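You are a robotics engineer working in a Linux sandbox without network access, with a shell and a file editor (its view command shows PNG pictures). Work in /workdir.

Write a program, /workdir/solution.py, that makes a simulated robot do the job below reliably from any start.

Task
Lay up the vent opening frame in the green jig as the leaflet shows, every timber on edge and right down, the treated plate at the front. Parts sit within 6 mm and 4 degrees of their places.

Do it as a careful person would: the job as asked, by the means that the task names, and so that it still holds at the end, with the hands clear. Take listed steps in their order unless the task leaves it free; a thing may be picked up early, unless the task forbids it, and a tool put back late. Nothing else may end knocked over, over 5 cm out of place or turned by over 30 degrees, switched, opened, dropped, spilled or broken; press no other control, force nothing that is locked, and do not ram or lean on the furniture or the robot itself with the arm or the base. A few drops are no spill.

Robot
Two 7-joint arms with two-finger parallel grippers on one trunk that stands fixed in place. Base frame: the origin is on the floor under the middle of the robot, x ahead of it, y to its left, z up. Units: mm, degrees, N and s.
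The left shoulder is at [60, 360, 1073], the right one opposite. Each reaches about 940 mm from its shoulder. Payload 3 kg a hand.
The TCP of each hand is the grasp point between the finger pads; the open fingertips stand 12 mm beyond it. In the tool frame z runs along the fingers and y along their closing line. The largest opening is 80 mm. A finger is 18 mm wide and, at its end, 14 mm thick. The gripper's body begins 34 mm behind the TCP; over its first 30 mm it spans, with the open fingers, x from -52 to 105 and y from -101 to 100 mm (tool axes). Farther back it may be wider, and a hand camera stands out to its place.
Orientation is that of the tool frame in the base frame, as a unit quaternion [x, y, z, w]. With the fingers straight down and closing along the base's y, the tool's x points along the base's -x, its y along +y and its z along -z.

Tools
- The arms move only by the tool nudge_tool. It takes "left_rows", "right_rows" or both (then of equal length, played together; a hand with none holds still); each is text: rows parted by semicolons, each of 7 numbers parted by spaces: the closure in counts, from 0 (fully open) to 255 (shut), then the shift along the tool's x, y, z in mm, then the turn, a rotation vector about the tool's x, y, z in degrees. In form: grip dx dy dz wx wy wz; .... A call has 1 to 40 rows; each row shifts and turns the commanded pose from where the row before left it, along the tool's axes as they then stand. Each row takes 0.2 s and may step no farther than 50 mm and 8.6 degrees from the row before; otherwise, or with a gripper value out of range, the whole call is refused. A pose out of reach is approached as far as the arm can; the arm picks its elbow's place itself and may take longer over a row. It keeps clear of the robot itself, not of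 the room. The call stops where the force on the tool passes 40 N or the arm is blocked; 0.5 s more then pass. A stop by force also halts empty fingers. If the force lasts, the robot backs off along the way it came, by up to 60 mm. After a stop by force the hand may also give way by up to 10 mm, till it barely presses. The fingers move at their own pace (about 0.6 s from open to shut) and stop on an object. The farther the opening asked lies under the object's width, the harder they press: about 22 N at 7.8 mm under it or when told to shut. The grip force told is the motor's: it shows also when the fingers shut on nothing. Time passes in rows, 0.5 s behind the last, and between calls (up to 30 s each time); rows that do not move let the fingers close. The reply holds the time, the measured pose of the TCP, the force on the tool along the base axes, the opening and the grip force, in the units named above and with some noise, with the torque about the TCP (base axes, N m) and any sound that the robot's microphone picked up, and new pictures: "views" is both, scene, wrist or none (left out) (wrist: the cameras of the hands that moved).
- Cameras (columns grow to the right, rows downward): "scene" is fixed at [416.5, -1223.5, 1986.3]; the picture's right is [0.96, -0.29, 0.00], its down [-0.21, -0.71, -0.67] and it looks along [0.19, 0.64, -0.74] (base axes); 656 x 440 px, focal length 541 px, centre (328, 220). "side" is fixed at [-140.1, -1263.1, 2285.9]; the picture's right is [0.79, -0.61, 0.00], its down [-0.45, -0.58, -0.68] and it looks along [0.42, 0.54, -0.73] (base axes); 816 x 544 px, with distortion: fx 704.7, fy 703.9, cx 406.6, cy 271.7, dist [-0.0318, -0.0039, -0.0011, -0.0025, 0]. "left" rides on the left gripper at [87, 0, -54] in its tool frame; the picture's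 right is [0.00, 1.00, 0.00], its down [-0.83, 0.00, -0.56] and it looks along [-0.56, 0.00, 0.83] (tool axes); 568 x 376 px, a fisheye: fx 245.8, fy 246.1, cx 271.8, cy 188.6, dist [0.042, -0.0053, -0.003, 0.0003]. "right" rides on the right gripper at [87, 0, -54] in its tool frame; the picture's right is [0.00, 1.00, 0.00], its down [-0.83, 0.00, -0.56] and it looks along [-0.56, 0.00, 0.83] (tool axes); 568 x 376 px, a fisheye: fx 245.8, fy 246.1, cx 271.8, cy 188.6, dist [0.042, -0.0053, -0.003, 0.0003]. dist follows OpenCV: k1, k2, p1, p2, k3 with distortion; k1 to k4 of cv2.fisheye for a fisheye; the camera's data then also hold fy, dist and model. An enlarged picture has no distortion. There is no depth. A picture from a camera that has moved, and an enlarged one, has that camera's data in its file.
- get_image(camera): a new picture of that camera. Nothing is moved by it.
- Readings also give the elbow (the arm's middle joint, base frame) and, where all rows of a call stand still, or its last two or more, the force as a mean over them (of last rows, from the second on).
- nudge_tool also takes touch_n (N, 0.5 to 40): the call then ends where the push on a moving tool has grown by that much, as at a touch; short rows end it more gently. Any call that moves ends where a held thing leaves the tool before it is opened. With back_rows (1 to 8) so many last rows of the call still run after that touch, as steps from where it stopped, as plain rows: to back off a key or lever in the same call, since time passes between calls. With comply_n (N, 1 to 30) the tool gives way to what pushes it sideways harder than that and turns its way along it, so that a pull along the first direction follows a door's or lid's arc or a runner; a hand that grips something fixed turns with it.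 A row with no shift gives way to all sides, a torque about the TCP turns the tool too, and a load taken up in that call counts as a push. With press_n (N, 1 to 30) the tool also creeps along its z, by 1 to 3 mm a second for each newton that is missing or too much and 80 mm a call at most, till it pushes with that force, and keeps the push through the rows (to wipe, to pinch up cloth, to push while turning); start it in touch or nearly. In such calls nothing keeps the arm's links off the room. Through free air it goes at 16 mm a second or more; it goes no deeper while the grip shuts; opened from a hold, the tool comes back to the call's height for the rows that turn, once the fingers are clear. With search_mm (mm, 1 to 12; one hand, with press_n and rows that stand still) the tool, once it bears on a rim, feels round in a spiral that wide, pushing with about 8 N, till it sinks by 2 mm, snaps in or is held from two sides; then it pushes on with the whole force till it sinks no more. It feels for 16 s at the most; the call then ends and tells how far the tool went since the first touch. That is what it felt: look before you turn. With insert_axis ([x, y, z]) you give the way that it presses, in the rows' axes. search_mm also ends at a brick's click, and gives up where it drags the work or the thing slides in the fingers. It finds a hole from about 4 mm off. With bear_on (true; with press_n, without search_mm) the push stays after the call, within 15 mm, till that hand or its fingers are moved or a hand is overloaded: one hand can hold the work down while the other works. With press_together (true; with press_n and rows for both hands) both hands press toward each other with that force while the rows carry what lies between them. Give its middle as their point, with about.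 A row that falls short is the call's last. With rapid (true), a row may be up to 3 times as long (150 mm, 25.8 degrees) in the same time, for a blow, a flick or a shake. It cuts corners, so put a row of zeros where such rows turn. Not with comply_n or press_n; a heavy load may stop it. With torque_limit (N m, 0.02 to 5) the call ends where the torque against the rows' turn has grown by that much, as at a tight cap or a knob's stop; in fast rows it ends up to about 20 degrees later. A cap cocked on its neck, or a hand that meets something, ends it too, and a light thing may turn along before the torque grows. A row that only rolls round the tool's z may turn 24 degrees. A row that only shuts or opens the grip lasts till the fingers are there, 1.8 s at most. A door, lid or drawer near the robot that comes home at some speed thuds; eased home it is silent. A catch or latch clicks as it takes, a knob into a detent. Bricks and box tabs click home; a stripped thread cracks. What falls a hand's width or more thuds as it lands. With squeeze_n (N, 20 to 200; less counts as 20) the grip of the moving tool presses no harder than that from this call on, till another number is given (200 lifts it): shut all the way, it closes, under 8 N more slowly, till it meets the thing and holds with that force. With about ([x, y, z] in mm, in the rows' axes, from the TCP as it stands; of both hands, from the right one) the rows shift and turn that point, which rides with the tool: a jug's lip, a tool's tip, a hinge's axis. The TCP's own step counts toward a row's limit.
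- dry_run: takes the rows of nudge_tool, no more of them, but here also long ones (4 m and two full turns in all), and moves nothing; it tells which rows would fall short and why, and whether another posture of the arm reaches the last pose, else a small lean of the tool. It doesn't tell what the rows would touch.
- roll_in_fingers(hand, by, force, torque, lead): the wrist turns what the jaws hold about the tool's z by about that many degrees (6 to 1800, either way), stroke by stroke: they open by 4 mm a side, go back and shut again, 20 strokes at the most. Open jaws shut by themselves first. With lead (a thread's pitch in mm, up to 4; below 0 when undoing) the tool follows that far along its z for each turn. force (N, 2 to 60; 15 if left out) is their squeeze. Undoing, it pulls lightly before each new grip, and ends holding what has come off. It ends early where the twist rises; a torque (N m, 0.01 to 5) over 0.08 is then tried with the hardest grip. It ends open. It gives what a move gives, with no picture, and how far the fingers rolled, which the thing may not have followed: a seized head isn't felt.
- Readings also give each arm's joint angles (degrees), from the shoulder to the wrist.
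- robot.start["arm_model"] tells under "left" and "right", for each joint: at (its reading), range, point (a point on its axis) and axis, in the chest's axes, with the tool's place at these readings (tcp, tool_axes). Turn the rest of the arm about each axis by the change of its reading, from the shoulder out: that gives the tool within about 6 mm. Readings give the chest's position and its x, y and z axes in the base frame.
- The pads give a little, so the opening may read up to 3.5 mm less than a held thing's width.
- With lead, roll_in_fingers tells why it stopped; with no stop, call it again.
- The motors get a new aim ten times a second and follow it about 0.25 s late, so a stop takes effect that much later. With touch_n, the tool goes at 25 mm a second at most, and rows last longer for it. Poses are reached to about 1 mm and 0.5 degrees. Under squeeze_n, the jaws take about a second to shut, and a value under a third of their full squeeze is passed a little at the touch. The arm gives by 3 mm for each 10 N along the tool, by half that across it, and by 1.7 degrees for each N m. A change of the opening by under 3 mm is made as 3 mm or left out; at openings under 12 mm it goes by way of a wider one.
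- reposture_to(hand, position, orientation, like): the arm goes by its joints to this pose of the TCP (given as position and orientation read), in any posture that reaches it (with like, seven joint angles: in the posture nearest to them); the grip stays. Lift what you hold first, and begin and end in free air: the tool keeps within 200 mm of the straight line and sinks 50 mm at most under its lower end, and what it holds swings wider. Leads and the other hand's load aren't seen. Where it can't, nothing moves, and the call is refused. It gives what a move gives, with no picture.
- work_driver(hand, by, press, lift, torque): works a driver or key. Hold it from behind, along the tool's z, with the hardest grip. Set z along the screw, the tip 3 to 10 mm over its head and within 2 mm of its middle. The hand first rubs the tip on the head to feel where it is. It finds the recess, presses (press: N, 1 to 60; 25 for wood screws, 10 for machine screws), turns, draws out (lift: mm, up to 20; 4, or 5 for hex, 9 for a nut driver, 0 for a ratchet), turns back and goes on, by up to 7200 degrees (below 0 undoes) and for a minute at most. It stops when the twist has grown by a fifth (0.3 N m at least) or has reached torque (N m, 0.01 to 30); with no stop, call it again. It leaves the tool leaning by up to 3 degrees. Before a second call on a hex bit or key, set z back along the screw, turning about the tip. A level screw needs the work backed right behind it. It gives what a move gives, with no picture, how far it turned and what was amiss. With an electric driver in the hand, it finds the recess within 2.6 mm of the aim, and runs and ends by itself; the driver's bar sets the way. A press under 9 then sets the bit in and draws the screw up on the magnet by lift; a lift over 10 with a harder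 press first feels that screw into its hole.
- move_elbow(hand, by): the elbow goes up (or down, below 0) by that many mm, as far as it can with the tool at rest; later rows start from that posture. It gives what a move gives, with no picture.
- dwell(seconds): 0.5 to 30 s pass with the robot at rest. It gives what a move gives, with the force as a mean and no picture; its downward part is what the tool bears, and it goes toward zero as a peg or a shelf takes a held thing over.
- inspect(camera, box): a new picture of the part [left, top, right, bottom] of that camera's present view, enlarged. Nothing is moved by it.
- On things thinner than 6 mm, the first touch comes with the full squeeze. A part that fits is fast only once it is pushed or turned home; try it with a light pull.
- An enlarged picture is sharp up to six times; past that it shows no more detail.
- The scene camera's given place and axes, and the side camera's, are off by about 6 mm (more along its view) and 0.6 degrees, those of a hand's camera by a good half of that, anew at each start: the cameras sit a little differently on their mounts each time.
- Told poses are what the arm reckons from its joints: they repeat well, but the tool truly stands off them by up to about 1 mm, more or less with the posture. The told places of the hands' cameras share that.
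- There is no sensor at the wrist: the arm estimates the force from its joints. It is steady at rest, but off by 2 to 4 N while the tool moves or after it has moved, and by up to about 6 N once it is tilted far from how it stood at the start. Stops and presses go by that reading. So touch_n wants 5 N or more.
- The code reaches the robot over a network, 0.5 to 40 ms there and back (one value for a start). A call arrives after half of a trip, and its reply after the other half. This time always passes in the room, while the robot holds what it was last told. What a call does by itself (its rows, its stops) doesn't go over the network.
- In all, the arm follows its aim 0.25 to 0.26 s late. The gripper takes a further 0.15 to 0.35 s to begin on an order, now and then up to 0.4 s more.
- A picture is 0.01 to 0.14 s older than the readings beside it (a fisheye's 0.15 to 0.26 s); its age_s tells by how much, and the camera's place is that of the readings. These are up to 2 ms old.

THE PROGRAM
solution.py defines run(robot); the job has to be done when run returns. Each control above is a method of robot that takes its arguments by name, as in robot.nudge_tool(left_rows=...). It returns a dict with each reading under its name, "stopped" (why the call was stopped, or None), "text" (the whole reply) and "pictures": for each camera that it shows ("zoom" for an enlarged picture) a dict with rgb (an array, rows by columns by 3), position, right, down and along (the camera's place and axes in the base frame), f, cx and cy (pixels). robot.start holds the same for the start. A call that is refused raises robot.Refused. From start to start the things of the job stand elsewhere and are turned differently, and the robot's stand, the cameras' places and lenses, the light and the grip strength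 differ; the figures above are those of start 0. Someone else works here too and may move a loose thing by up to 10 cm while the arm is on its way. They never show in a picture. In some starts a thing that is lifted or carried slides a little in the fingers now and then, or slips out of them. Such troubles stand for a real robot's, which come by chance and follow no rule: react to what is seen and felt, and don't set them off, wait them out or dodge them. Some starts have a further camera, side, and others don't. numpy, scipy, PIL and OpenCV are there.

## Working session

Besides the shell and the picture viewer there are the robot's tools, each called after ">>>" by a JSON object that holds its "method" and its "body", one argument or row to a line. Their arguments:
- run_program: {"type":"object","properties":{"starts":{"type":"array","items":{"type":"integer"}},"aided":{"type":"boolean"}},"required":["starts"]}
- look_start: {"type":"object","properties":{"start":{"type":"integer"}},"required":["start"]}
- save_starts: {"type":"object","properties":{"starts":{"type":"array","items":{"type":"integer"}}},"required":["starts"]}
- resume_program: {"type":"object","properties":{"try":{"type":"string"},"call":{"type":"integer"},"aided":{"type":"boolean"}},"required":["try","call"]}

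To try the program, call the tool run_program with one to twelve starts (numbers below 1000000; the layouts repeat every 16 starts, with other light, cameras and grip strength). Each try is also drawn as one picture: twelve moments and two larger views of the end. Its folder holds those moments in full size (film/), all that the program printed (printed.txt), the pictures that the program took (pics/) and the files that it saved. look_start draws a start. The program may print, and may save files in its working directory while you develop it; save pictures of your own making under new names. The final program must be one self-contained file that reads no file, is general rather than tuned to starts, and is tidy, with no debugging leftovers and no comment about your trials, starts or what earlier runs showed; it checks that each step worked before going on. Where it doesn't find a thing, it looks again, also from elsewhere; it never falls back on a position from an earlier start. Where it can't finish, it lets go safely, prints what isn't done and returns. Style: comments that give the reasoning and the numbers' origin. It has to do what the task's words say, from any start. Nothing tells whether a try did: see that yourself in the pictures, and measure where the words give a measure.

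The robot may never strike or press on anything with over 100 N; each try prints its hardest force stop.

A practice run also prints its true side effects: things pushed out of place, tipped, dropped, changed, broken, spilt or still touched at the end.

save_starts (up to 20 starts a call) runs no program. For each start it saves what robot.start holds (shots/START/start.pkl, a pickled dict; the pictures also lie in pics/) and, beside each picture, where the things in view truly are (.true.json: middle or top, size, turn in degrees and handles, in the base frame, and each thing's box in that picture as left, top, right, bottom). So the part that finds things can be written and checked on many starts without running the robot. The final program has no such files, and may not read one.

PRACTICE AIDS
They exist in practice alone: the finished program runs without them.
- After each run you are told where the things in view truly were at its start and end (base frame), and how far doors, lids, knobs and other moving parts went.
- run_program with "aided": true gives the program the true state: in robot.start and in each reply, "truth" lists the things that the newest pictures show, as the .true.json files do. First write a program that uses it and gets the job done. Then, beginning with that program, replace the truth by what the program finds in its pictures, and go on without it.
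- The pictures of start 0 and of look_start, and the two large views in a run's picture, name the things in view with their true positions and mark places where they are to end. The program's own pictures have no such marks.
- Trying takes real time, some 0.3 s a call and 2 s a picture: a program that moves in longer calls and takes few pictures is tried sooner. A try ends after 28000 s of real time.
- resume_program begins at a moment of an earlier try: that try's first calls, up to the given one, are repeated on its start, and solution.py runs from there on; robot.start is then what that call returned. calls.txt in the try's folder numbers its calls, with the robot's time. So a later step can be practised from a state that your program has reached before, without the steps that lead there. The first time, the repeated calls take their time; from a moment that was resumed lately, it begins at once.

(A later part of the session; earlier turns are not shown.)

```bash
cd /workdir
mkdir -p src; cat > src/a_base.py <<'E'
"""Lays up the vent opening frame in the green jig.

The leaflet's order is: both plates, king studs, headers, jack studs, cripples, sill.
Every joint has 1 mm of play, so each hand first calibrates its camera against the jig.
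From then on all places are in the jig's frame: origin in the middle of its floor, x toward
the top plate, y to the left, z up. Units are mm, degrees and N.
"""
import itertools

import cv2
import numpy as np
from scipy.spatial.transform import Rotation

# ---------------------------------------------------------------- the work

THICK, HIGH = 38.0, 89.0        # section of a 2x4 on edge
CHAMFER = 2.5                   # eased edges along the grain
LENGTH = {"sole plate": 482.0, "top plate": 482.0, "king stud": 284.0, "header": 404.0,
          "jack stud": 206.0, "cripple": 70.0, "sill": 326.0}

# The jig, as measured with the hand cameras and by touch: an 18 mm board that carries a
# 20 mm fence and three blocks, all 38 mm high. Rows are x from, x to, y from, y to.
RIM, BENCH = 38.0, -18.0
INSIDE = np.array([182.0, 242.0])
JIG_PARTS = [(-202, -182, -242, 242), (182, 202, -242, 242), (-202, 202, 242, 262),
             (-202, 202, -262, -242), (-32, 64, -163, 163), (-142, -72, 20, 124),
             (-142, -72, -124, -20)]
JIG_BEVEL = 1.5
BOARD = np.array([214.0, 274.0])

# ---------------------------------------------------------------- the robot

TIP = 12.2                      # fingertips beyond the TCP
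SHOULDER = {"left": (60.0, 360.0, 1073.0), "right": (60.0, -360.0, 1073.0)}
# From the arm model: the wrist lies 207 mm behind the TCP and 88 mm beside the tool's axis,
# and at most 719 mm from the shoulder. The last joint turns from -209 to 119 degrees.
WRIST_BACK, WRIST_SIDE, WRIST_REACH = 207.0, 88.0, 711.0
LAST_JOINT = (-195.0, 105.0)
X, Y, Z = np.eye(3)
DOWN = np.diag([-1.0, 1.0, -1.0])   # fingers down, closing along y, camera toward the robot


def unit(v):
    return v / (np.linalg.norm(v, axis=-1, keepdims=True) + 1e-12)


def turn(axis, degrees):
    return cv2.Rodrigues(np.radians(degrees) * np.asarray(axis, float))[0]


def turn_of(matrix):
    """The rotation vector of a matrix, in degrees."""
    return Rotation.from_matrix(matrix).as_rotvec(degrees=True)


def wrap(degrees):
    return (degrees + 180.0) % 360.0 - 180.0


class Pose:
    """A rigid transform: a place p and axes R (as columns)."""

    def __init__(self, p=(0, 0, 0), R=np.eye(3)):
        self.p, self.R = np.array(p, float), np.array(R, float)

    def __matmul__(self, other):
        return Pose(self.p + self.R @ other.p, self.R @ other.R)

    def inv(self):
        return Pose(-self.p @ self.R, self.R.T)

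    def apply(self, points):
        return np.asarray(points, float) @ self.R.T + self.p

    def local(self, points):
        return (np.asarray(points, float) - self.p) @ self.R

    def shifted(self, by):
        return Pose(self.p + by, self.R)

    def nudged(self, step):
        """Moved by a shift (mm) and a turn (degrees), both along its own axes."""
        return self @ Pose(step[:3], turn(step[3:], 1.0))

    def heading(self):
        return np.degrees(np.arctan2(self.R[1, 0], self.R[0, 0]))


# The hand camera's nominal mount in the tool frame: it looks 34.2 degrees off the fingers.
MOUNT = Pose((87, 0, -54), turn(Y, -34.2) @ turn(Z, 90))

E
cat > tmp/collect.py <<'E'
import pickle
class Arm:
    def __init__(s,robot,name):
        s.robot=robot; s.name=name; s.r=robot.start; s.aim=s.measured(); s.grip=0
    def measured(s): return Pose(s.r[s.name+'_position'],Rotation.from_quat(s.r[s.name+'_orientation']).as_matrix())
    def move(s,*poses,speed=40,still=0,**k):
        rows=[]; a=s.aim
        for b in poses:
            w=turn_of(a.R.T@b.R); n=int(max(1,np.ceil(np.linalg.norm(b.p-a.p)/speed),np.ceil(np.linalg.norm(w)/8)))
            for i in range(n): rows.append([*((a.R@turn(w,i/n)).T@(b.p-a.p)/n),*(w/n)])
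            a=b
        rows+=[[0]*6]*still
        for i in range(0,len(rows),40):
            s.r=s.robot.nudge_tool(**{s.name+'_rows':';'.join('%d '%s.grip+' '.join('%.3f'%v for v in r) for r in rows[i:i+40])},**(k if i+40>=len(rows) else {}))
            if s.r['stopped']: break
        m=s.measured(); s.aim=a
        if s.r['stopped'] or np.linalg.norm(m.p-a.p)>2.5: print('#off',s.name,a.p.round(),m.p.round(),s.r['stopped'],s.r[s.name+'_joint angles']); s.aim=m
        return s.r
DATA={}
def run(robot):
    A={h:Arm(robot,h) for h in('left','right')}; J=np.array([710,-150,818.])
    DATA['start']=robot.start
    def keep(n,a,r):
        DATA[n]=dict(hand=a.name,pic=list(r['pictures'].values())[0],tool=(a.measured().p,a.measured().R),width=a.r[a.name+'_gripper_width'],truth=r['truth'])
    def shot(n,h,cam,psi,lean,box=None,roll=0):
        a=A[h]; R=turn(Z,psi)@DOWN@turn(Y,lean)@turn(X,roll); p=J+cam-R@MOUNT.p
        r=a.move(Pose(p,R),still=2,**({} if box else dict(views='wrist')))
        if box: r=robot.inspect(camera=h,box=box)
        keep(n,a,r)
    sg={'left':-1,'right':1}
    def park(h):
        a=A[h]
        a.move(Pose(a.aim.p*[1,1,0]+[0,0,1100],turn(Z,sg[h]*60)@DOWN),Pose([450,-600*sg[h],1120],DOWN))
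    park('left'); WIDE=[100,0,444,300]
    for h in('right','left'):
        s=sg[h]; a=A[h]
        for i,(cam,psi,lean) in enumerate([((-130,-60,330),0,10),((-130,-150,200),0,0),((-40,-170,320),90,10),((-110,-90,200),90,0),((60,-110,300),180,0),((20,-150,230),180,10)]):
            shot(f'cal{h}{i}',h,np.array(cam)*[1,s,1],psi*s,lean,WIDE)
        a.move(Pose(J+[-20,-110*s,200],turn(Z,90*s)@DOWN))
        a.move(Pose(J+[0,-110*s,60],turn(Z,90*s)@DOWN),speed=25)
        r=a.move(Pose(J+[0,-110*s,40],turn(Z,90*s)@DOWN),speed=2,touch_n=7); DATA['touch'+h]=a.measured().p
        a.move(Pose(J+[0,-110*s,250],turn(Z,90*s)@DOWN))
        for i,cam in enumerate([(-90,-400,370),(30,-440,370),(30,-560,350),(-90,-580,370)]):
            shot(f'sur{h}{i}',h,np.array(cam)*[1,s,1],90*s,15)
        park(h)
    rng=np.random.default_rng(int(robot.start['left_position'][0]*10))
    for k,(h,n) in enumerate([('left','treated sole plate'),('right','top plate'),('left','king stud'),('right','cripple block'),('right','header piece'),('left','jack stud')]):
        a=A[h]; s=sg[h]
        ts=[t for t in robot.get_image(camera='scene')['truth'] if t['name']==n and (t['centre'][1]+150)*s<-280 and t['tilt']<2 and t['centre'][0]<820]
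        if not ts: continue
        t=ts[0]; c=np.array(t['centre']); R=turn(Z,t['yaw'])@DOWN; L=t['size'][0]
        a.grip=113
        a.move(Pose(a.aim.p*[.5,.5,0]+c*[.5,.5,0]+[0,0,1080],R))
        a.move(Pose(c*[1,1,0]+[0,0,1040]+R[:,0]*max(0,min(L/2-60,c[0]-480)),R),still=2); keep(f'end{k}',a,robot.inspect(camera=h,box=[170,20,374,224]))
        a.move(Pose(c*[1,1,0]+[0,0,1020]+R[:,0]*10,R),still=2); keep(f'hover{k}',a,robot.inspect(camera=h,box=[110,16,434,340]))
        a.move(Pose(c*[1,1,0]+[0,0,915],R),speed=25)
        r=a.move(Pose(c*[1,1,0]+[0,0,886],R),speed=4,still=1,touch_n=12)
        if r['stopped']: a.move(Pose(c*[1,1,0]+[0,0,1050],R)); park(h); continue
        keep(f'open{k}',a,robot.inspect(camera=h,box=[130,40,414,324]))
        a.grip=255; a.move(a.aim,still=5); keep(f'shut{k}',a,robot.inspect(camera=h,box=[130,40,414,324]))
        up=Pose(c*[1,1,0]+[0,0,1000],R)
        to=Pose(J*[1,1,0]+[rng.uniform(-120,40),-s*rng.uniform(60,330),1000],turn(Z,s*rng.choice([0,90,rng.uniform(0,90)]))@DOWN@turn(X,rng.choice([0,0,12])))
        r=a.move(up,speed=20)
        if not r['stopped']: r=a.move(to,speed=30,still=1)
        if not r['stopped']: keep(f'held{k}',a,robot.inspect(camera=h,box=[130,40,414,324]))
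        a.grip=0; a.move(a.aim,still=6); a.move(a.aim.shifted([0,0,100]))
        if k in(1,2,4,5):
            cc=to.p-J
            for i,d in enumerate([(0,0),(-80,-60),(40,-70),(40,50),(-80,60)]):
                shot(f'mess{k}_{i}',h,np.array([min(cc[0],0)+d[0],cc[1]-s*50+d[1],350]),90*s,15,WIDE)
        park(h)
    for i in range(0,len(DATA),30): pickle.dump(dict(list(DATA.items())[i:i+30]),open(f'data{i//30}.pkl','wb'))
    print('.'*1500)
E
cat src/a_base.py tmp/collect.py > solution.py
```

```text
(no output)
```

>>> {"method": "run_program", "body": {
  "starts": [0,1,3,5,6,9,10,13],
  "aided": true
}}

```text
start 0: the program ran to its end; ended at 232 s after 168 calls; force stops 0; side effects: none; picture: runs/010_start0/film.png
truly, at the start (base frame, mm): treated sole plate middle [708.0, 263.0, 844.0], turned -3.0 degrees; top plate middle [742.0, -558.0, 844.0], turned -3.0 degrees; king stud middle [598.0, 178.0, 844.0], turned 6.0 degrees; king stud middle [819.0, -467.0, 844.0], turned 2.0 degrees; header piece middle [763.0, 344.0, 844.0], turned 3.0 degrees; header piece middle [740.0, -649.0, 844.0], turned 1.0 degrees; jack stud middle [610.0, 456.0, 844.0], turned -19.0 degrees; jack stud middle [834.0, 454.0, 844.0], turned 11.0 degrees; cripple block middle [798.0, 178.0, 844.0], turned 1.0 degrees; cripple block middle [599.0, -474.0, 844.0], turned -1.0 degrees; cripple block middle [508.0, -478.0, 844.0], turned 17.0 degrees; rough sill middle [778.0, -730.0, 844.0], turned -4.0 degrees
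truly, at the end (base frame, mm): treated sole plate middle [659.0, -86.0, 875.0], turned -32.0 degrees; top plate middle [595.0, -269.0, 901.0], turned 0.0 degrees; king stud middle [597.0, 178.0, 844.0], turned 6.0 degrees; king stud middle [819.0, -467.0, 844.0], turned 2.0 degrees; header piece middle [763.0, 344.0, 844.0], turned 3.0 degrees; header piece middle [638.0, -393.0, 878.0], turned 13.0 degrees; jack stud middle [773.0, 31.0, 875.0], turned -78.0 degrees; jack stud middle [834.0, 454.0, 844.0], turned 11.0 degrees; cripple block middle [799.0, 179.0, 844.0], turned 0.0 degrees; cripple block middle [596.0, -461.0, 835.0], turned -131.0 degrees; cripple block middle [502.0, -490.0, 844.0], turned 3.0 degrees; rough sill middle [778.0, -730.0, 844.0], turned -4.0 degrees
ow 8 (left hand): the force on the tool changed by as much as was asked; the commanded pose now lies on the row's line, as far along as the tool got [-17.2, 21.7, 36.8, 122.4, -21.8, 42.2, 40.6]
#off left [ 597.  178. 1050.] [ 597.  182. 1047.] None [-24.1, 5.7, 43.0, 117.0, -2.8, 58.6, 26.1]
#off left [ 530.  528. 1080.] [ 532.  530. 1080.] None [-46.5, -9.1, 25.6, 126.6, 4.6, 61.8, -42.4]
#off left [ 733.    7. 1000.] [ 729.   14. 1002.] None [16.2, 65.7, 35.3, 27.5, -25.4, 101.0, -56.4]
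#off left [ 729.   14. 1102.] [ 728.   14. 1004.] None [17.4, 66.6, 34.2, 25.0, -25.0, 102.4, -56.8]
#off left [ 710.  -13. 1093.] [ 716.    0. 1054.] None [26.4, 58.3, 11.9, 29.2, -14.4, 101.7, -57.7]
#off left [ 750.  -83. 1093.] [ 653.  -74. 1092.] None [37.6, 58.6, 9.1, 23.1, -19.7, 108.1, -52.0]
#off left [ 750.   37. 1093.] [ 683.  -35. 1091.] None [34.3, 57.6, 7.0, 25.3, -18.4, 106.2, -55.6]
#off left [ 450.  600. 1120.] [ 447.  599. 1119.] None [-8.2, -19.3, -21.5, 130.6, -7.0, 67.7, -26.0]
............................................................................................................................................................................................................................................................................................................................................................................................................................................................................................................................................................................................................................................................................................................................................................................................................................................................................................................................................................................................................................................................................................................................................................................................................................................................................................................................................................................................................................................................................................................................................................

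start 1: the program ran to its end; ended at 224 s after 161 calls; force stops 1, the hardest at 41 N; side effects: none; picture: runs/010_start1/film.png
truly, at the start (base frame, mm): treated sole plate middle [705.0, 259.0, 844.0], turned 4.0 degrees; top plate middle [785.0, -572.0, 844.0], turned 1.0 degrees; king stud middle [632.0, 174.0, 844.0], turned 0.0 degrees; king stud middle [817.0, -485.0, 844.0], turned 1.0 degrees; header piece middle [694.0, 356.0, 844.0], turned 0.0 degrees; header piece middle [665.0, -646.0, 844.0], turned 1.0 degrees; jack stud middle [574.0, 449.0, 844.0], turned 3.0 degrees; jack stud middle [816.0, 428.0, 844.0], turned 3.0 degrees; cripple block middle [828.0, 172.0, 844.0], turned 4.0 degrees; cripple block middle [613.0, -476.0, 844.0], turned -4.0 degrees; cripple block middle [482.0, -486.0, 844.0], turned -4.0 degrees; rough sill middle [775.0, -754.0, 844.0], turned 11.0 degrees
truly, at the end (base frame, mm): treated sole plate middle [588.0, -247.0, 901.0], turned -132.0 degrees; top plate middle [625.0, -484.0, 842.0], turned 2.0 degrees; king stud middle [632.0, 174.0, 844.0], turned 0.0 degrees; king stud middle [818.0, -545.0, 819.0], turned 2.0 degrees; header piece middle [694.0, 356.0, 844.0], turned 0.0 degrees; header piece middle [670.0, -363.0, 893.0], turned 21.0 degrees; jack stud middle [708.0, 45.0, 857.0], turned -1.0 degrees; jack stud middle [816.0, 428.0, 844.0], turned 3.0 degrees; cripple block middle [828.0, 172.0, 844.0], turned 4.0 degrees; cripple block middle [611.0, -561.0, 819.0], turned 1.0 degrees; cripple block middle [489.0, -562.0, 819.0], turned 17.0 degrees; rough sill middle [775.0, -754.0, 844.0], turned 11.0 degrees
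9, 16.4, 36.8, 112.7, -14.2, 54.8, 27.7]
#off left [ 450.  600. 1120.] [ 448.  602. 1115.] None [-50.4, -17.9, 16.6, 130.5, 6.2, 67.2, -37.1]
#off right [ 611. -490.  886.] [ 612. -490.  902.] stopped in row 7 (right hand): the force on the tool changed by as much as was asked; the commanded pose now lies on the row's line, as far along as the tool got [-13.0, 16.8, -0.2, 123.7, 0.7, 39.2, -9.3]
#off right [ 669. -248. 1000.] [ 671. -248.  998.] None [9.2, 18.4, 4.6, 104.5, -15.3, 61.4, 21.7]
#off right [ 450. -600. 1120.] [ 448. -601. 1119.] None [-21.1, -18.1, -9.8, 130.7, -3.0, 67.0, -29.2]
#off left [ 679.  -37. 1000.] [678. -38. 998.] None [7.4, 44.2, 38.0, 72.5, -26.6, 72.2, 45.3]
#off left [ 679.  -57. 1093.] [ 676.  -48. 1095.] None [26.7, 57.0, 29.4, 28.1, -29.8, 105.7, -13.3]
#off left [ 719. -127. 1093.] [ 611. -118. 1093.] None [37.9, 58.4, 24.8, 24.8, -31.8, 109.8, -44.6]
#off left [ 719.   -7. 1093.] [ 670.  -54. 1092.] None [33.6, 56.8, 14.9, 26.9, -24.4, 106.2, -51.9]
.........................................................................................................................................................................................................................................................................................................................................................................................................................................................................................................................................................................................................................................................................................................................................................................................................................................................................................................................................................................................................................................................................................................................................................................................................................................................................................................................................................................................................................................................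...................................................................................................

start 3: the program ran to its end; ended at 214 s after 152 calls; force stops 1, the hardest at 45 N; side effects: none; picture: runs/010_start3/film.png
truly, at the start (base frame, mm): treated sole plate middle [742.0, 255.0, 844.0], turned 2.0 degrees; top plate middle [807.0, -550.0, 844.0], turned 2.0 degrees; king stud middle [617.0, 169.0, 844.0], turned 3.0 degrees; king stud middle [845.0, -464.0, 844.0], turned 3.0 degrees; header piece middle [711.0, 345.0, 844.0], turned 2.0 degrees; header piece middle [769.0, -628.0, 844.0], turned 0.0 degrees; jack stud middle [565.0, 454.0, 844.0], turned 6.0 degrees; jack stud middle [846.0, 451.0, 844.0], turned 15.0 degrees; cripple block middle [866.0, 185.0, 844.0], turned 1.0 degrees; cripple block middle [600.0, -484.0, 844.0], turned 5.0 degrees; cripple block middle [511.0, -533.0, 844.0], turned 3.0 degrees; rough sill middle [636.0, -754.0, 844.0], turned 11.0 degrees
truly, at the end (base frame, mm): treated sole plate middle [632.0, 97.0, 875.0], turned -10.0 degrees; top plate middle [733.0, -212.0, 875.0], turned 60.0 degrees; king stud middle [615.0, 226.0, 819.0], turned 2.0 degrees; king stud middle [845.0, -464.0, 844.0], turned 3.0 degrees; header piece middle [711.0, 345.0, 844.0], turned 2.0 degrees; header piece middle [741.0, -229.0, 938.0], turned 0.0 degrees; jack stud middle [688.0, 201.0, 857.0], turned -20.0 degrees; jack stud middle [846.0, 451.0, 844.0], turned 15.0 degrees; cripple block middle [866.0, 185.0, 844.0], turned 1.0 degrees; cripple block middle [592.0, -488.0, 819.0], turned -8.0 degrees; cripple block middle [508.0, -533.0, 844.0], turned 4.0 degrees; rough sill middle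 [636.0, -754.0, 844.0], turned 11.0 degrees
0.  915.] [ 805. -550.  913.] None [-15.2, 51.5, 1.5, 63.1, -1.8, 65.8, -15.3]
#off right [ 600. -484.  915.] [ 605. -488.  943.] stopped in row 5 (right hand): the force on the tool passed its limit at 45 N (the readings are from after the stop); the commanded pose is now the measured one [-21.1, 11.0, 8.2, 125.6, -4.0, 41.8, -15.1]
#off right [ 600. -484.  886.] [ 604. -488.  942.] stopped in row 3 (right hand): the force on the tool changed by as much as was asked; the commanded pose now lies on the row's line, as far along as the tool got [-21.1, 10.9, 8.1, 125.5, -3.9, 42.2, -15.0]
#off right [ 769. -628. 1000.] [ 769. -629.  998.] None [-24.0, 44.7, 5.0, 62.5, -3.2, 73.5, -19.7]
#off right [ 710. -212. 1093.] [ 712. -211. 1092.] None [-0.6, 25.7, 22.5, 81.7, -24.1, 81.0, -64.2]
#off right [ 450. -600. 1120.] [ 449. -598. 1118.] None [-28.0, -17.7, -3.2, 130.6, -1.1, 67.2, -30.4]
#off left [ 450.  600. 1120.] [ 448.  600. 1118.] None [-53.1, -18.8, 19.5, 130.6, 7.0, 67.4, -37.2]
............................................................................................................................................................................................................................................................................................................................................................................................................................................................................................................................................................................................................................................................................................................................................................................................................................................................................................................................................................................................................................................................................................................................................................................................................................................................................................................................................................................................................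................................................................................................................................................

start 5: the program ran to its end; ended at 213 s after 150 calls; force stops 3, the hardest at 45 N; side effects: none; picture: runs/010_start5/film.png
truly, at the start (base frame, mm): treated sole plate middle [768.0, 262.0, 844.0], turned -1.0 degrees; top plate middle [734.0, -561.0, 844.0], turned -3.0 degrees; king stud middle [634.0, 177.0, 844.0], turned 6.0 degrees; king stud middle [829.0, -491.0, 844.0], turned -1.0 degrees; header piece middle [687.0, 349.0, 844.0], turned -1.0 degrees; header piece middle [717.0, -626.0, 844.0], turned 0.0 degrees; jack stud middle [600.0, 447.0, 844.0], turned -4.0 degrees; jack stud middle [932.0, 429.0, 844.0], turned -4.0 degrees; cripple block middle [843.0, 194.0, 844.0], turned -2.0 degrees; cripple block middle [624.0, -466.0, 844.0], turned -8.0 degrees; cripple block middle [517.0, -496.0, 844.0], turned 1.0 degrees; rough sill middle [649.0, -697.0, 844.0], turned -3.0 degrees
truly, at the end (base frame, mm): treated sole plate middle [659.0, -44.0, 901.0], turned -90.0 degrees; top plate middle [762.0, -552.0, 899.0], turned 86.0 degrees; king stud middle [634.0, 177.0, 845.0], turned 5.0 degrees; king stud middle [829.0, -540.0, 819.0], turned 0.0 degrees; header piece middle [687.0, 351.0, 844.0], turned -1.0 degrees; header piece middle [717.0, -626.0, 844.0], turned 0.0 degrees; jack stud middle [709.0, 279.0, 819.0], turned -2.0 degrees; jack stud middle [932.0, 429.0, 844.0], turned -4.0 degrees; cripple block middle [915.0, 207.0, 819.0], turned -176.0 degrees; cripple block middle [624.0, -342.0, 869.0], turned 73.0 degrees; cripple block middle [517.0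, -496.0, 844.0], turned 1.0 degrees; rough sill middle [649.0, -697.0, 844.0], turned -3.0 degrees
2.7, -9.8, 38.8, 4.2]
#off right [ 717. -626.  915.] [ 715. -628.  939.] stopped in row 5 (right hand): the force on the tool passed its limit at 40 N (the readings are from after the stop); the commanded pose is now the measured one [-34.8, 36.8, 15.9, 86.3, -11.0, 58.6, -16.1]
#off right [ 717. -626.  886.] [ 715. -628.  939.] stopped in row 4 (right hand): the force on the tool changed by as much as was asked; the commanded pose now lies on the row's line, as far along as the tool got [-34.7, 36.8, 15.7, 86.3, -11.0, 58.6, -16.1]
#off left [ 667.   19. 1000.] [ 640.  246. 1003.] stopped in row 9 (left hand): the force on the tool passed its limit at 45 N (the readings are from after the stop); the commanded pose is now the measured one [-39.7, 22.4, 55.4, 109.6, -18.7, 63.2, -20.1]
#off left [ 640.  246. 1003.] [ 640.  248. 1002.] None [-39.7, 22.6, 55.3, 109.5, -18.7, 63.3, -20.4]
#off left [ 707.  -71. 1093.] [ 658.  -66. 1092.] None [29.1, 61.2, 43.0, 23.5, -48.6, 111.0, -48.1]
.....................................................................................................................................................................................................................................................................................................................................................................................................................................................................................................................................................................................................................................................................................................................................................................................................................................................................................................................................................................................................................................................................................................................................................................................................................................................................................................................................................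.......................................................................................................................................................................................................

start 6: the program ran to its end; ended at 233 s after 167 calls; force stops 1, the hardest at 45 N; side effects: none; picture: runs/010_start6/film.png
truly, at the start (base frame, mm): treated sole plate middle [790.0, 253.0, 844.0], turned 2.0 degrees; top plate middle [769.0, -552.0, 844.0], turned 3.0 degrees; king stud middle [602.0, 187.0, 844.0], turned -1.0 degrees; king stud middle [821.0, -481.0, 844.0], turned 1.0 degrees; header piece middle [736.0, 337.0, 844.0], turned 0.0 degrees; header piece middle [678.0, -638.0, 844.0], turned -3.0 degrees; jack stud middle [566.0, 408.0, 844.0], turned -4.0 degrees; jack stud middle [790.0, 400.0, 844.0], turned 2.0 degrees; cripple block middle [917.0, 164.0, 844.0], turned 4.0 degrees; cripple block middle [596.0, -460.0, 844.0], turned -1.0 degrees; cripple block middle [505.0, -477.0, 844.0], turned 1.0 degrees; rough sill middle [749.0, -742.0, 844.0], turned -2.0 degrees
truly, at the end (base frame, mm): treated sole plate middle [658.0, -151.0, 862.0], turned -90.0 degrees; top plate middle [775.0, -273.0, 901.0], turned 58.0 degrees; king stud middle [602.0, 246.0, 819.0], turned 1.0 degrees; king stud middle [849.0, -499.0, 844.0], turned 8.0 degrees; header piece middle [736.0, 337.0, 844.0], turned 0.0 degrees; header piece middle [672.0, -511.0, 879.0], turned 51.0 degrees; jack stud middle [635.0, 162.0, 844.0], turned 1.0 degrees; jack stud middle [790.0, 400.0, 844.0], turned 2.0 degrees; cripple block middle [917.0, 164.0, 844.0], turned 4.0 degrees; cripple block middle [544.0, -519.0, 819.0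], turned 155.0 degrees; cripple block middle [479.0, -486.0, 844.0], turned -28.0 degrees; rough sill middle [749.0, -742.0, 844.0], turned -2.0 degrees
 None [-12.8, 16.5, 21.3, 108.9, -7.9, 54.5, -77.2]
#off right [ 676. -286. 1102.] [ 676. -286. 1099.] None [-13.2, 12.1, 21.9, 99.8, -5.0, 68.7, -79.9]
#off left [602. 188. 915.] [610. 186. 933.] None [-16.3, 16.8, 34.4, 123.1, -14.6, 40.2, 26.8]
#off left [602. 188. 886.] [611. 185. 931.] stopped in row 2 (left hand): the force on the tool passed its limit at 45 N (the readings are from after the stop); the commanded pose is now the measured one [-16.3, 16.4, 34.2, 124.2, -14.7, 38.0, 26.9]
#off left [ 450.  600. 1120.] [ 452.  599. 1126.] None [-46.4, -17.5, 13.9, 128.8, 3.7, 68.9, -34.3]
#off right [ 621. -437. 1000.] [ 621. -437. 1002.] stopped in row 13 (right hand): the held thing left the tool; the commanded pose is now the measured one [-30.6, 8.0, 23.5, 120.0, -4.6, 52.5, -94.8]
#off left [ 621.  118. 1000.] [620. 118. 998.] None [-15.8, 19.3, 42.4, 110.1, -15.6, 56.2, 10.2]
#off left [ 450.  600. 1120.] [ 450.  597. 1123.] None [-54.3, -19.1, 20.9, 129.9, 7.0, 68.2, -37.1]
...............................................................................................................................................................................................................................................................................................................................................................................................................................................................................................................................................................................................................................................................................................................................................................................................................................................................................................................................................................................................................................................................................................................................................................................................................................................................................................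.............................................................................................................................................................................................................................................................

start 9: the program ran to its end; ended at 216 s after 152 calls; force stops 0; side effects: none; picture: runs/010_start9/film.png
truly, at the start (base frame, mm): treated sole plate middle [778.0, 270.0, 844.0], turned 3.0 degrees; top plate middle [684.0, -545.0, 844.0], turned -1.0 degrees; king stud middle [588.0, 170.0, 844.0], turned 2.0 degrees; king stud middle [835.0, -478.0, 844.0], turned 1.0 degrees; header piece middle [690.0, 343.0, 844.0], turned 2.0 degrees; header piece middle [711.0, -641.0, 844.0], turned 0.0 degrees; jack stud middle [564.0, 446.0, 844.0], turned -24.0 degrees; jack stud middle [783.0, 458.0, 844.0], turned -27.0 degrees; cripple block middle [818.0, 184.0, 844.0], turned 9.0 degrees; cripple block middle [621.0, -479.0, 844.0], turned -8.0 degrees; cripple block middle [488.0, -470.0, 844.0], turned -18.0 degrees; rough sill middle [655.0, -743.0, 844.0], turned 1.0 degrees
truly, at the end (base frame, mm): treated sole plate middle [635.0, 13.0, 875.0], turned 4.0 degrees; top plate middle [702.0, -480.0, 836.0], turned 0.0 degrees; king stud middle [588.0, 170.0, 844.0], turned 2.0 degrees; king stud middle [835.0, -564.0, 819.0], turned 0.0 degrees; header piece middle [690.0, 343.0, 844.0], turned 2.0 degrees; header piece middle [614.0, -463.0, 914.0], turned 90.0 degrees; jack stud middle [644.0, 25.0, 939.0], turned 1.0 degrees; jack stud middle [783.0, 458.0, 844.0], turned -27.0 degrees; cripple block middle [818.0, 184.0, 844.0], turned 9.0 degrees; cripple block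 middle [619.0, -566.0, 819.0], turned 1.0 degrees; cripple block middle [484.0, -573.0, 819.0], turned 3.0 degrees; rough sill middle [655.0, -743.0, 844.0], turned 1.0 degrees
ft [ 656.  -90. 1080.] [ 656.  -84. 1082.] None [30.1, 58.5, 17.6, 25.5, -8.9, 104.4, 39.0]
#off left [710. -40. 858.] [709. -40. 868.] stopped in row 8 (left hand): the force on the tool changed by as much as was asked; the commanded pose now lies on the row's line, as far along as the tool got [15.5, 55.8, 25.4, 67.2, -24.0, 61.9, -47.7]
#off left [ 620.  360. 1113.] [ 621.  361. 1111.] None [-16.4, 1.5, 21.0, 111.2, -16.2, 69.5, -79.5]
#off right [ 450. -600. 1120.] [ 452. -599. 1122.] None [-27.4, -17.3, -3.6, 129.6, -1.4, 67.9, -30.3]
#off left [588. 170. 886.] [589. 170. 904.] stopped in row 6 (left hand): the force on the tool changed by as much as was asked; the commanded pose now lies on the row's line, as far along as the tool got [-20.0, 20.6, 40.0, 124.2, -19.1, 41.0, 34.7]
#off left [ 450.  600. 1120.] [ 450.  597. 1126.] None [-50.6, -18.7, 17.6, 129.6, 5.2, 68.5, -35.6]
#off left [ 683.  -66. 1093.] [ 661.  -64. 1092.] None [32.2, 57.1, 23.2, 27.6, -31.0, 107.1, -49.7]
.......................................................................................................................................................................................................................................................................................................................................................................................................................................................................................................................................................................................................................................................................................................................................................................................................................................................................................................................................................................................................................................................................................................................................................................................................................................................................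.....................................................................................................................................................................................................................................................................................

start 10: the program ran to its end; ended at 245 s after 183 calls; force stops 0; side effects: none; picture: runs/010_start10/film.png
truly, at the start (base frame, mm): treated sole plate middle [732.0, 265.0, 844.0], turned -1.0 degrees; top plate middle [785.0, -558.0, 844.0], turned -4.0 degrees; king stud middle [631.0, 188.0, 844.0], turned -1.0 degrees; king stud middle [837.0, -472.0, 844.0], turned 0.0 degrees; header piece middle [691.0, 335.0, 844.0], turned -1.0 degrees; header piece middle [700.0, -650.0, 844.0], turned 0.0 degrees; jack stud middle [546.0, 426.0, 844.0], turned -3.0 degrees; jack stud middle [801.0, 446.0, 844.0], turned -21.0 degrees; cripple block middle [845.0, 187.0, 844.0], turned -6.0 degrees; cripple block middle [634.0, -464.0, 844.0], turned -1.0 degrees; cripple block middle [486.0, -489.0, 844.0], turned 3.0 degrees; rough sill middle [665.0, -742.0, 844.0], turned 7.0 degrees
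truly, at the end (base frame, mm): treated sole plate middle [732.0, 265.0, 844.0], turned -1.0 degrees; top plate middle [622.0, -350.0, 875.0], turned 16.0 degrees; king stud middle [651.0, 36.0, 876.0], turned 4.0 degrees; king stud middle [837.0, -472.0, 844.0], turned 0.0 degrees; header piece middle [691.0, 335.0, 844.0], turned -1.0 degrees; header piece middle [742.0, -216.0, 901.0], turned 8.0 degrees; jack stud middle [619.0, 191.0, 903.0], turned -4.0 degrees; jack stud middle [801.0, 446.0, 844.0], turned -21.0 degrees; cripple block middle [845.0, 187.0, 844.0], turned -6.0 degrees; cripple block middle [614.0, -487.0, 819.0], turned -168.0 degrees; cripple block middle [486.0, -490.0, 844.0], turned 3.0 degrees; rough sill middle [665.0, -742.0, 844.0], turned 7.0 degrees
tool got [-0.5, 33.7, 10.3, 102.3, -8.2, 44.7, -75.9]
#off right [ 740. -520. 1113.] [ 740. -522. 1111.] None [-11.9, 24.9, 2.8, 79.5, -16.4, 73.8, -95.4]
#off left [ 656.  -90. 1080.] [ 656.  -82. 1080.] None [31.7, 59.0, 12.0, 24.2, -4.2, 105.2, 38.1]
#off left [710. -40. 858.] [710. -41. 868.] stopped in row 8 (left hand): the force on the tool changed by as much as was asked; the commanded pose now lies on the row's line, as far along as the tool got [18.1, 55.2, 21.3, 66.7, -19.8, 61.5, -49.8]
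#off left [ 450.  600. 1120.] [ 450.  602. 1118.] None [-30.5, -17.1, -1.3, 130.0, -0.2, 67.4, -32.0]
#off left [ 722.  265. 1020.] [ 724.  267. 1019.] None [-9.8, 25.2, 21.2, 93.4, -10.2, 63.1, 13.5]
#off left [ 732.  265. 1000.] [732. 265. 955.] stopped in row 4 (left hand): the held thing left the tool; the commanded pose is now the measured one [-8.2, 30.6, 19.2, 94.6, -11.3, 56.8, 13.6]
#off right [ 728. -234. 1000.] [ 731. -234.  999.] None [-5.5, 28.4, 19.6, 91.2, -10.6, 62.0, 17.1]
............................................................................................................................................................................................................................................................................................................................................................................................................................................................................................................................................................................................................................................................................................................................................................................................................................................................................................................................................................................................................................................................................................................................................................................................................................................................................................................................................................................................................................................................................................................................................................

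start 13: the program ran to its end; ended at 245 s after 178 calls; force stops 0; side effects: vf sole on the floor; picture: runs/010_start13/film.png
truly, at the start (base frame, mm): treated sole plate middle [704.0, 265.0, 844.0], turned 0.0 degrees; top plate middle [731.0, -539.0, 844.0], turned 0.0 degrees; king stud middle [651.0, 187.0, 844.0], turned -4.0 degrees; king stud middle [849.0, -461.0, 844.0], turned 0.0 degrees; header piece middle [733.0, 334.0, 844.0], turned -3.0 degrees; header piece middle [763.0, -601.0, 844.0], turned -2.0 degrees; jack stud middle [611.0, 461.0, 844.0], turned 16.0 degrees; jack stud middle [879.0, 433.0, 844.0], turned 20.0 degrees; cripple block middle [913.0, 172.0, 844.0], turned -6.0 degrees; cripple block middle [629.0, -461.0, 844.0], turned 0.0 degrees; cripple block middle [523.0, -479.0, 844.0], turned 11.0 degrees; rough sill middle [624.0, -741.0, 844.0], turned 13.0 degrees
truly, at the end (base frame, mm): treated sole plate middle [388.0, -117.0, 19.0], turned -76.0 degrees; top plate middle [682.0, -250.0, 893.0], turned 86.0 degrees; king stud middle [582.0, 51.0, 875.0], turned -104.0 degrees; king stud middle [849.0, -461.0, 844.0], turned 0.0 degrees; header piece middle [733.0, 334.0, 844.0], turned -3.0 degrees; header piece middle [806.0, -416.0, 900.0], turned 79.0 degrees; jack stud middle [691.0, 87.0, 911.0], turned -32.0 degrees; jack stud middle [879.0, 433.0, 844.0], turned 20.0 degrees; cripple block middle [913.0, 172.0, 844.0], turned -6.0 degrees; cripple block middle [629.0, -461.0, 844.0], turned 0.0 degrees; cripple block middle [523.0, -479.0, 844.0], turned 11.0 degrees; rough sill middle [624.0, -741.0, 844.0], turned 13.0 degrees
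[ 656.  -90. 1080.] [ 654.  -86. 1079.] None [31.7, 58.3, 12.7, 25.6, -4.7, 104.5, 38.5]
#off left [710. -40. 858.] [710. -41. 868.] stopped in row 9 (left hand): the force on the tool changed by as much as was asked; the commanded pose now lies on the row's line, as far along as the tool got [18.8, 54.9, 20.0, 67.0, -18.5, 61.0, -50.3]
#off right [ 590. -570. 1080.] [ 590. -572. 1079.] None [-23.4, 3.9, 1.6, 112.4, 0.0, 64.2, -21.9]
#off right [ 629. -461.  886.] [ 630. -460.  897.] stopped in row 8 (right hand): the force on the tool changed by as much as was asked; the commanded pose now lies on the row's line, as far along as the tool got [-22.6, 19.4, 12.8, 121.0, -7.3, 40.0, -4.7]
#off right [ 606. -600. 1080.] [ 608. -601. 1077.] None [-35.0, 8.9, 11.8, 106.3, -1.6, 65.5, -20.8]
#off left [ 640.  101. 1000.] [ 637.   99. 1000.] None [-13.1, 24.1, 42.1, 103.8, -18.4, 59.3, 25.4]
#off left [ 450.  600. 1120.] [ 453.  600. 1121.] None [-57.4, -19.0, 23.6, 129.8, 8.0, 67.4, -38.5]
.........................................................................................................................................................................................................................................................................................................................................................................................................................................................................................................................................................................................................................................................................................................................................................................................................................................................................................................................................................................................................................................................................................................................................................................................................................................................................................................................................................................................................................................................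...................................................................................................
```

```bash
cd /workdir; ls -la; cat src/a_base.py; ls runs; ls runs/010_start0
```

```text
total 72
drwxr-xr-x  8 agent agent 4096 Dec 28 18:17 .
drwxr-xr-x 22 root  root  4096 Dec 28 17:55 ..
-rw-r--r--  1 agent agent 4956 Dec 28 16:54 ba.py
-rw-r--r--  1 agent agent  314 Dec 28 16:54 ba2.py
-rw-r--r--  1 agent agent 1545 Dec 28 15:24 lib0.py
-rw-r--r--  1 agent agent 2538 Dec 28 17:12 lib1.py
drwxr-xr-x  2 agent agent 4096 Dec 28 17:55 pics
drwxr-xr-x 29 agent agent 4096 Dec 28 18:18 runs
drwxr-xr-x 18 agent agent 4096 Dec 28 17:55 shots
-rw-r--r--  1 agent agent  726 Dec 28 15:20 show.py
-rw-r--r--  1 agent agent 8041 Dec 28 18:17 solution.py
drwxr-xr-x  2 agent agent 4096 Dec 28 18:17 src
drwxr-xr-x  3 agent agent 4096 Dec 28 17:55 start0
drwxr-xr-x  2 agent agent 4096 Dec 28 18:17 tmp
-rw-r--r--  1 agent agent 1228 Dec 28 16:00 vis0.py
"""Lays up the vent opening frame in the green jig.

The leaflet's order is: both plates, king studs, headers, jack studs, cripples, sill.
Every joint has 1 mm of play, so each hand first calibrates its camera against the jig.
From then on all places are in the jig's frame: origin in the middle of its floor, x toward
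the top plate, y to the left, z up. Units are mm, degrees and N.
"""
import itertools

import cv2
import numpy as np
from scipy.spatial.transform import Rotation

# ---------------------------------------------------------------- the work

THICK, HIGH = 38.0, 89.0        # section of a 2x4 on edge
CHAMFER = 2.5                   # eased edges along the grain
LENGTH = {"sole plate": 482.0, "top plate": 482.0, "king stud": 284.0, "header": 404.0,
          "jack stud": 206.0, "cripple": 70.0, "sill": 326.0}

# The jig, as measured with the hand cameras and by touch: an 18 mm board that carries a
# 20 mm fence and three blocks, all 38 mm high. Rows are x from, x to, y from, y to.
RIM, BENCH = 38.0, -18.0
INSIDE = np.array([182.0, 242.0])
JIG_PARTS = [(-202, -182, -242, 242), (182, 202, -242, 242), (-202, 202, 242, 262),
             (-202, 202, -262, -242), (-32, 64, -163, 163), (-142, -72, 20, 124),
             (-142, -72, -124, -20)]
JIG_BEVEL = 1.5
BOARD = np.array([214.0, 274.0])

# ---------------------------------------------------------------- the robot

TIP = 12.2                      # fingertips beyond the TCP
SHOULDER = {"left": (60.0, 360.0, 1073.0), "right": (60.0, -360.0, 1073.0)}
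# From the arm model: the wrist lies 207 mm behind the TCP and 88 mm beside the tool's axis,
# and at most 719 mm from the shoulder. The last joint turns from -209 to 119 degrees.
WRIST_BACK, WRIST_SIDE, WRIST_REACH = 207.0, 88.0, 711.0
LAST_JOINT = (-195.0, 105.0)
X, Y, Z = np.eye(3)
DOWN = np.diag([-1.0, 1.0, -1.0])   # fingers down, closing along y, camera toward the robot


def unit(v):
    return v / (np.linalg.norm(v, axis=-1, keepdims=True) + 1e-12)


def turn(axis, degrees):
    return cv2.Rodrigues(np.radians(degrees) * np.asarray(axis, float))[0]


def turn_of(matrix):
    """The rotation vector of a matrix, in degrees."""
    return Rotation.from_matrix(matrix).as_rotvec(degrees=True)


def wrap(degrees):
    return (degrees + 180.0) % 360.0 - 180.0


class Pose:
    """A rigid transform: a place p and axes R (as columns)."""

    def __init__(self, p=(0, 0, 0), R=np.eye(3)):
        self.p, self.R = np.array(p, float), np.array(R, float)

    def __matmul__(self, other):
        return Pose(self.p + self.R @ other.p, self.R @ other.R)

    def inv(self):
        return Pose(-self.p @ self.R, self.R.T)

    def apply(self, points):
        return np.asarray(points, float) @ self.R.T + self.p

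    def local(self, points):
        return (np.asarray(points, float) - self.p) @ self.R

    def shifted(self, by):
        return Pose(self.p + by, self.R)

    def nudged(self, step):
        """Moved by a shift (mm) and a turn (degrees), both along its own axes."""
        return self @ Pose(step[:3], turn(step[3:], 1.0))

    def heading(self):
        return np.degrees(np.arctan2(self.R[1, 0], self.R[0, 0]))


# The hand camera's nominal mount in the tool frame: it looks 34.2 degrees off the fingers.
MOUNT = Pose((87, 0, -54), turn(Y, -34.2) @ turn(Z, 90))

002_start4
003_start4
004_start4
004_start7
005_start4
005_start7
006_start7
007_start7
008_start0
008_start1
008_start2
008_start3
008_start4
008_start5
008_start6
008_start8
009_start2
009_start4
009_start8
010_start0
010_start1
010_start10
010_start13
010_start3
010_start5
010_start6
010_start9
calls.txt
data0.pkl
data1.pkl
data2.pkl
film
film.png
pics
printed.txt
solution.py
```

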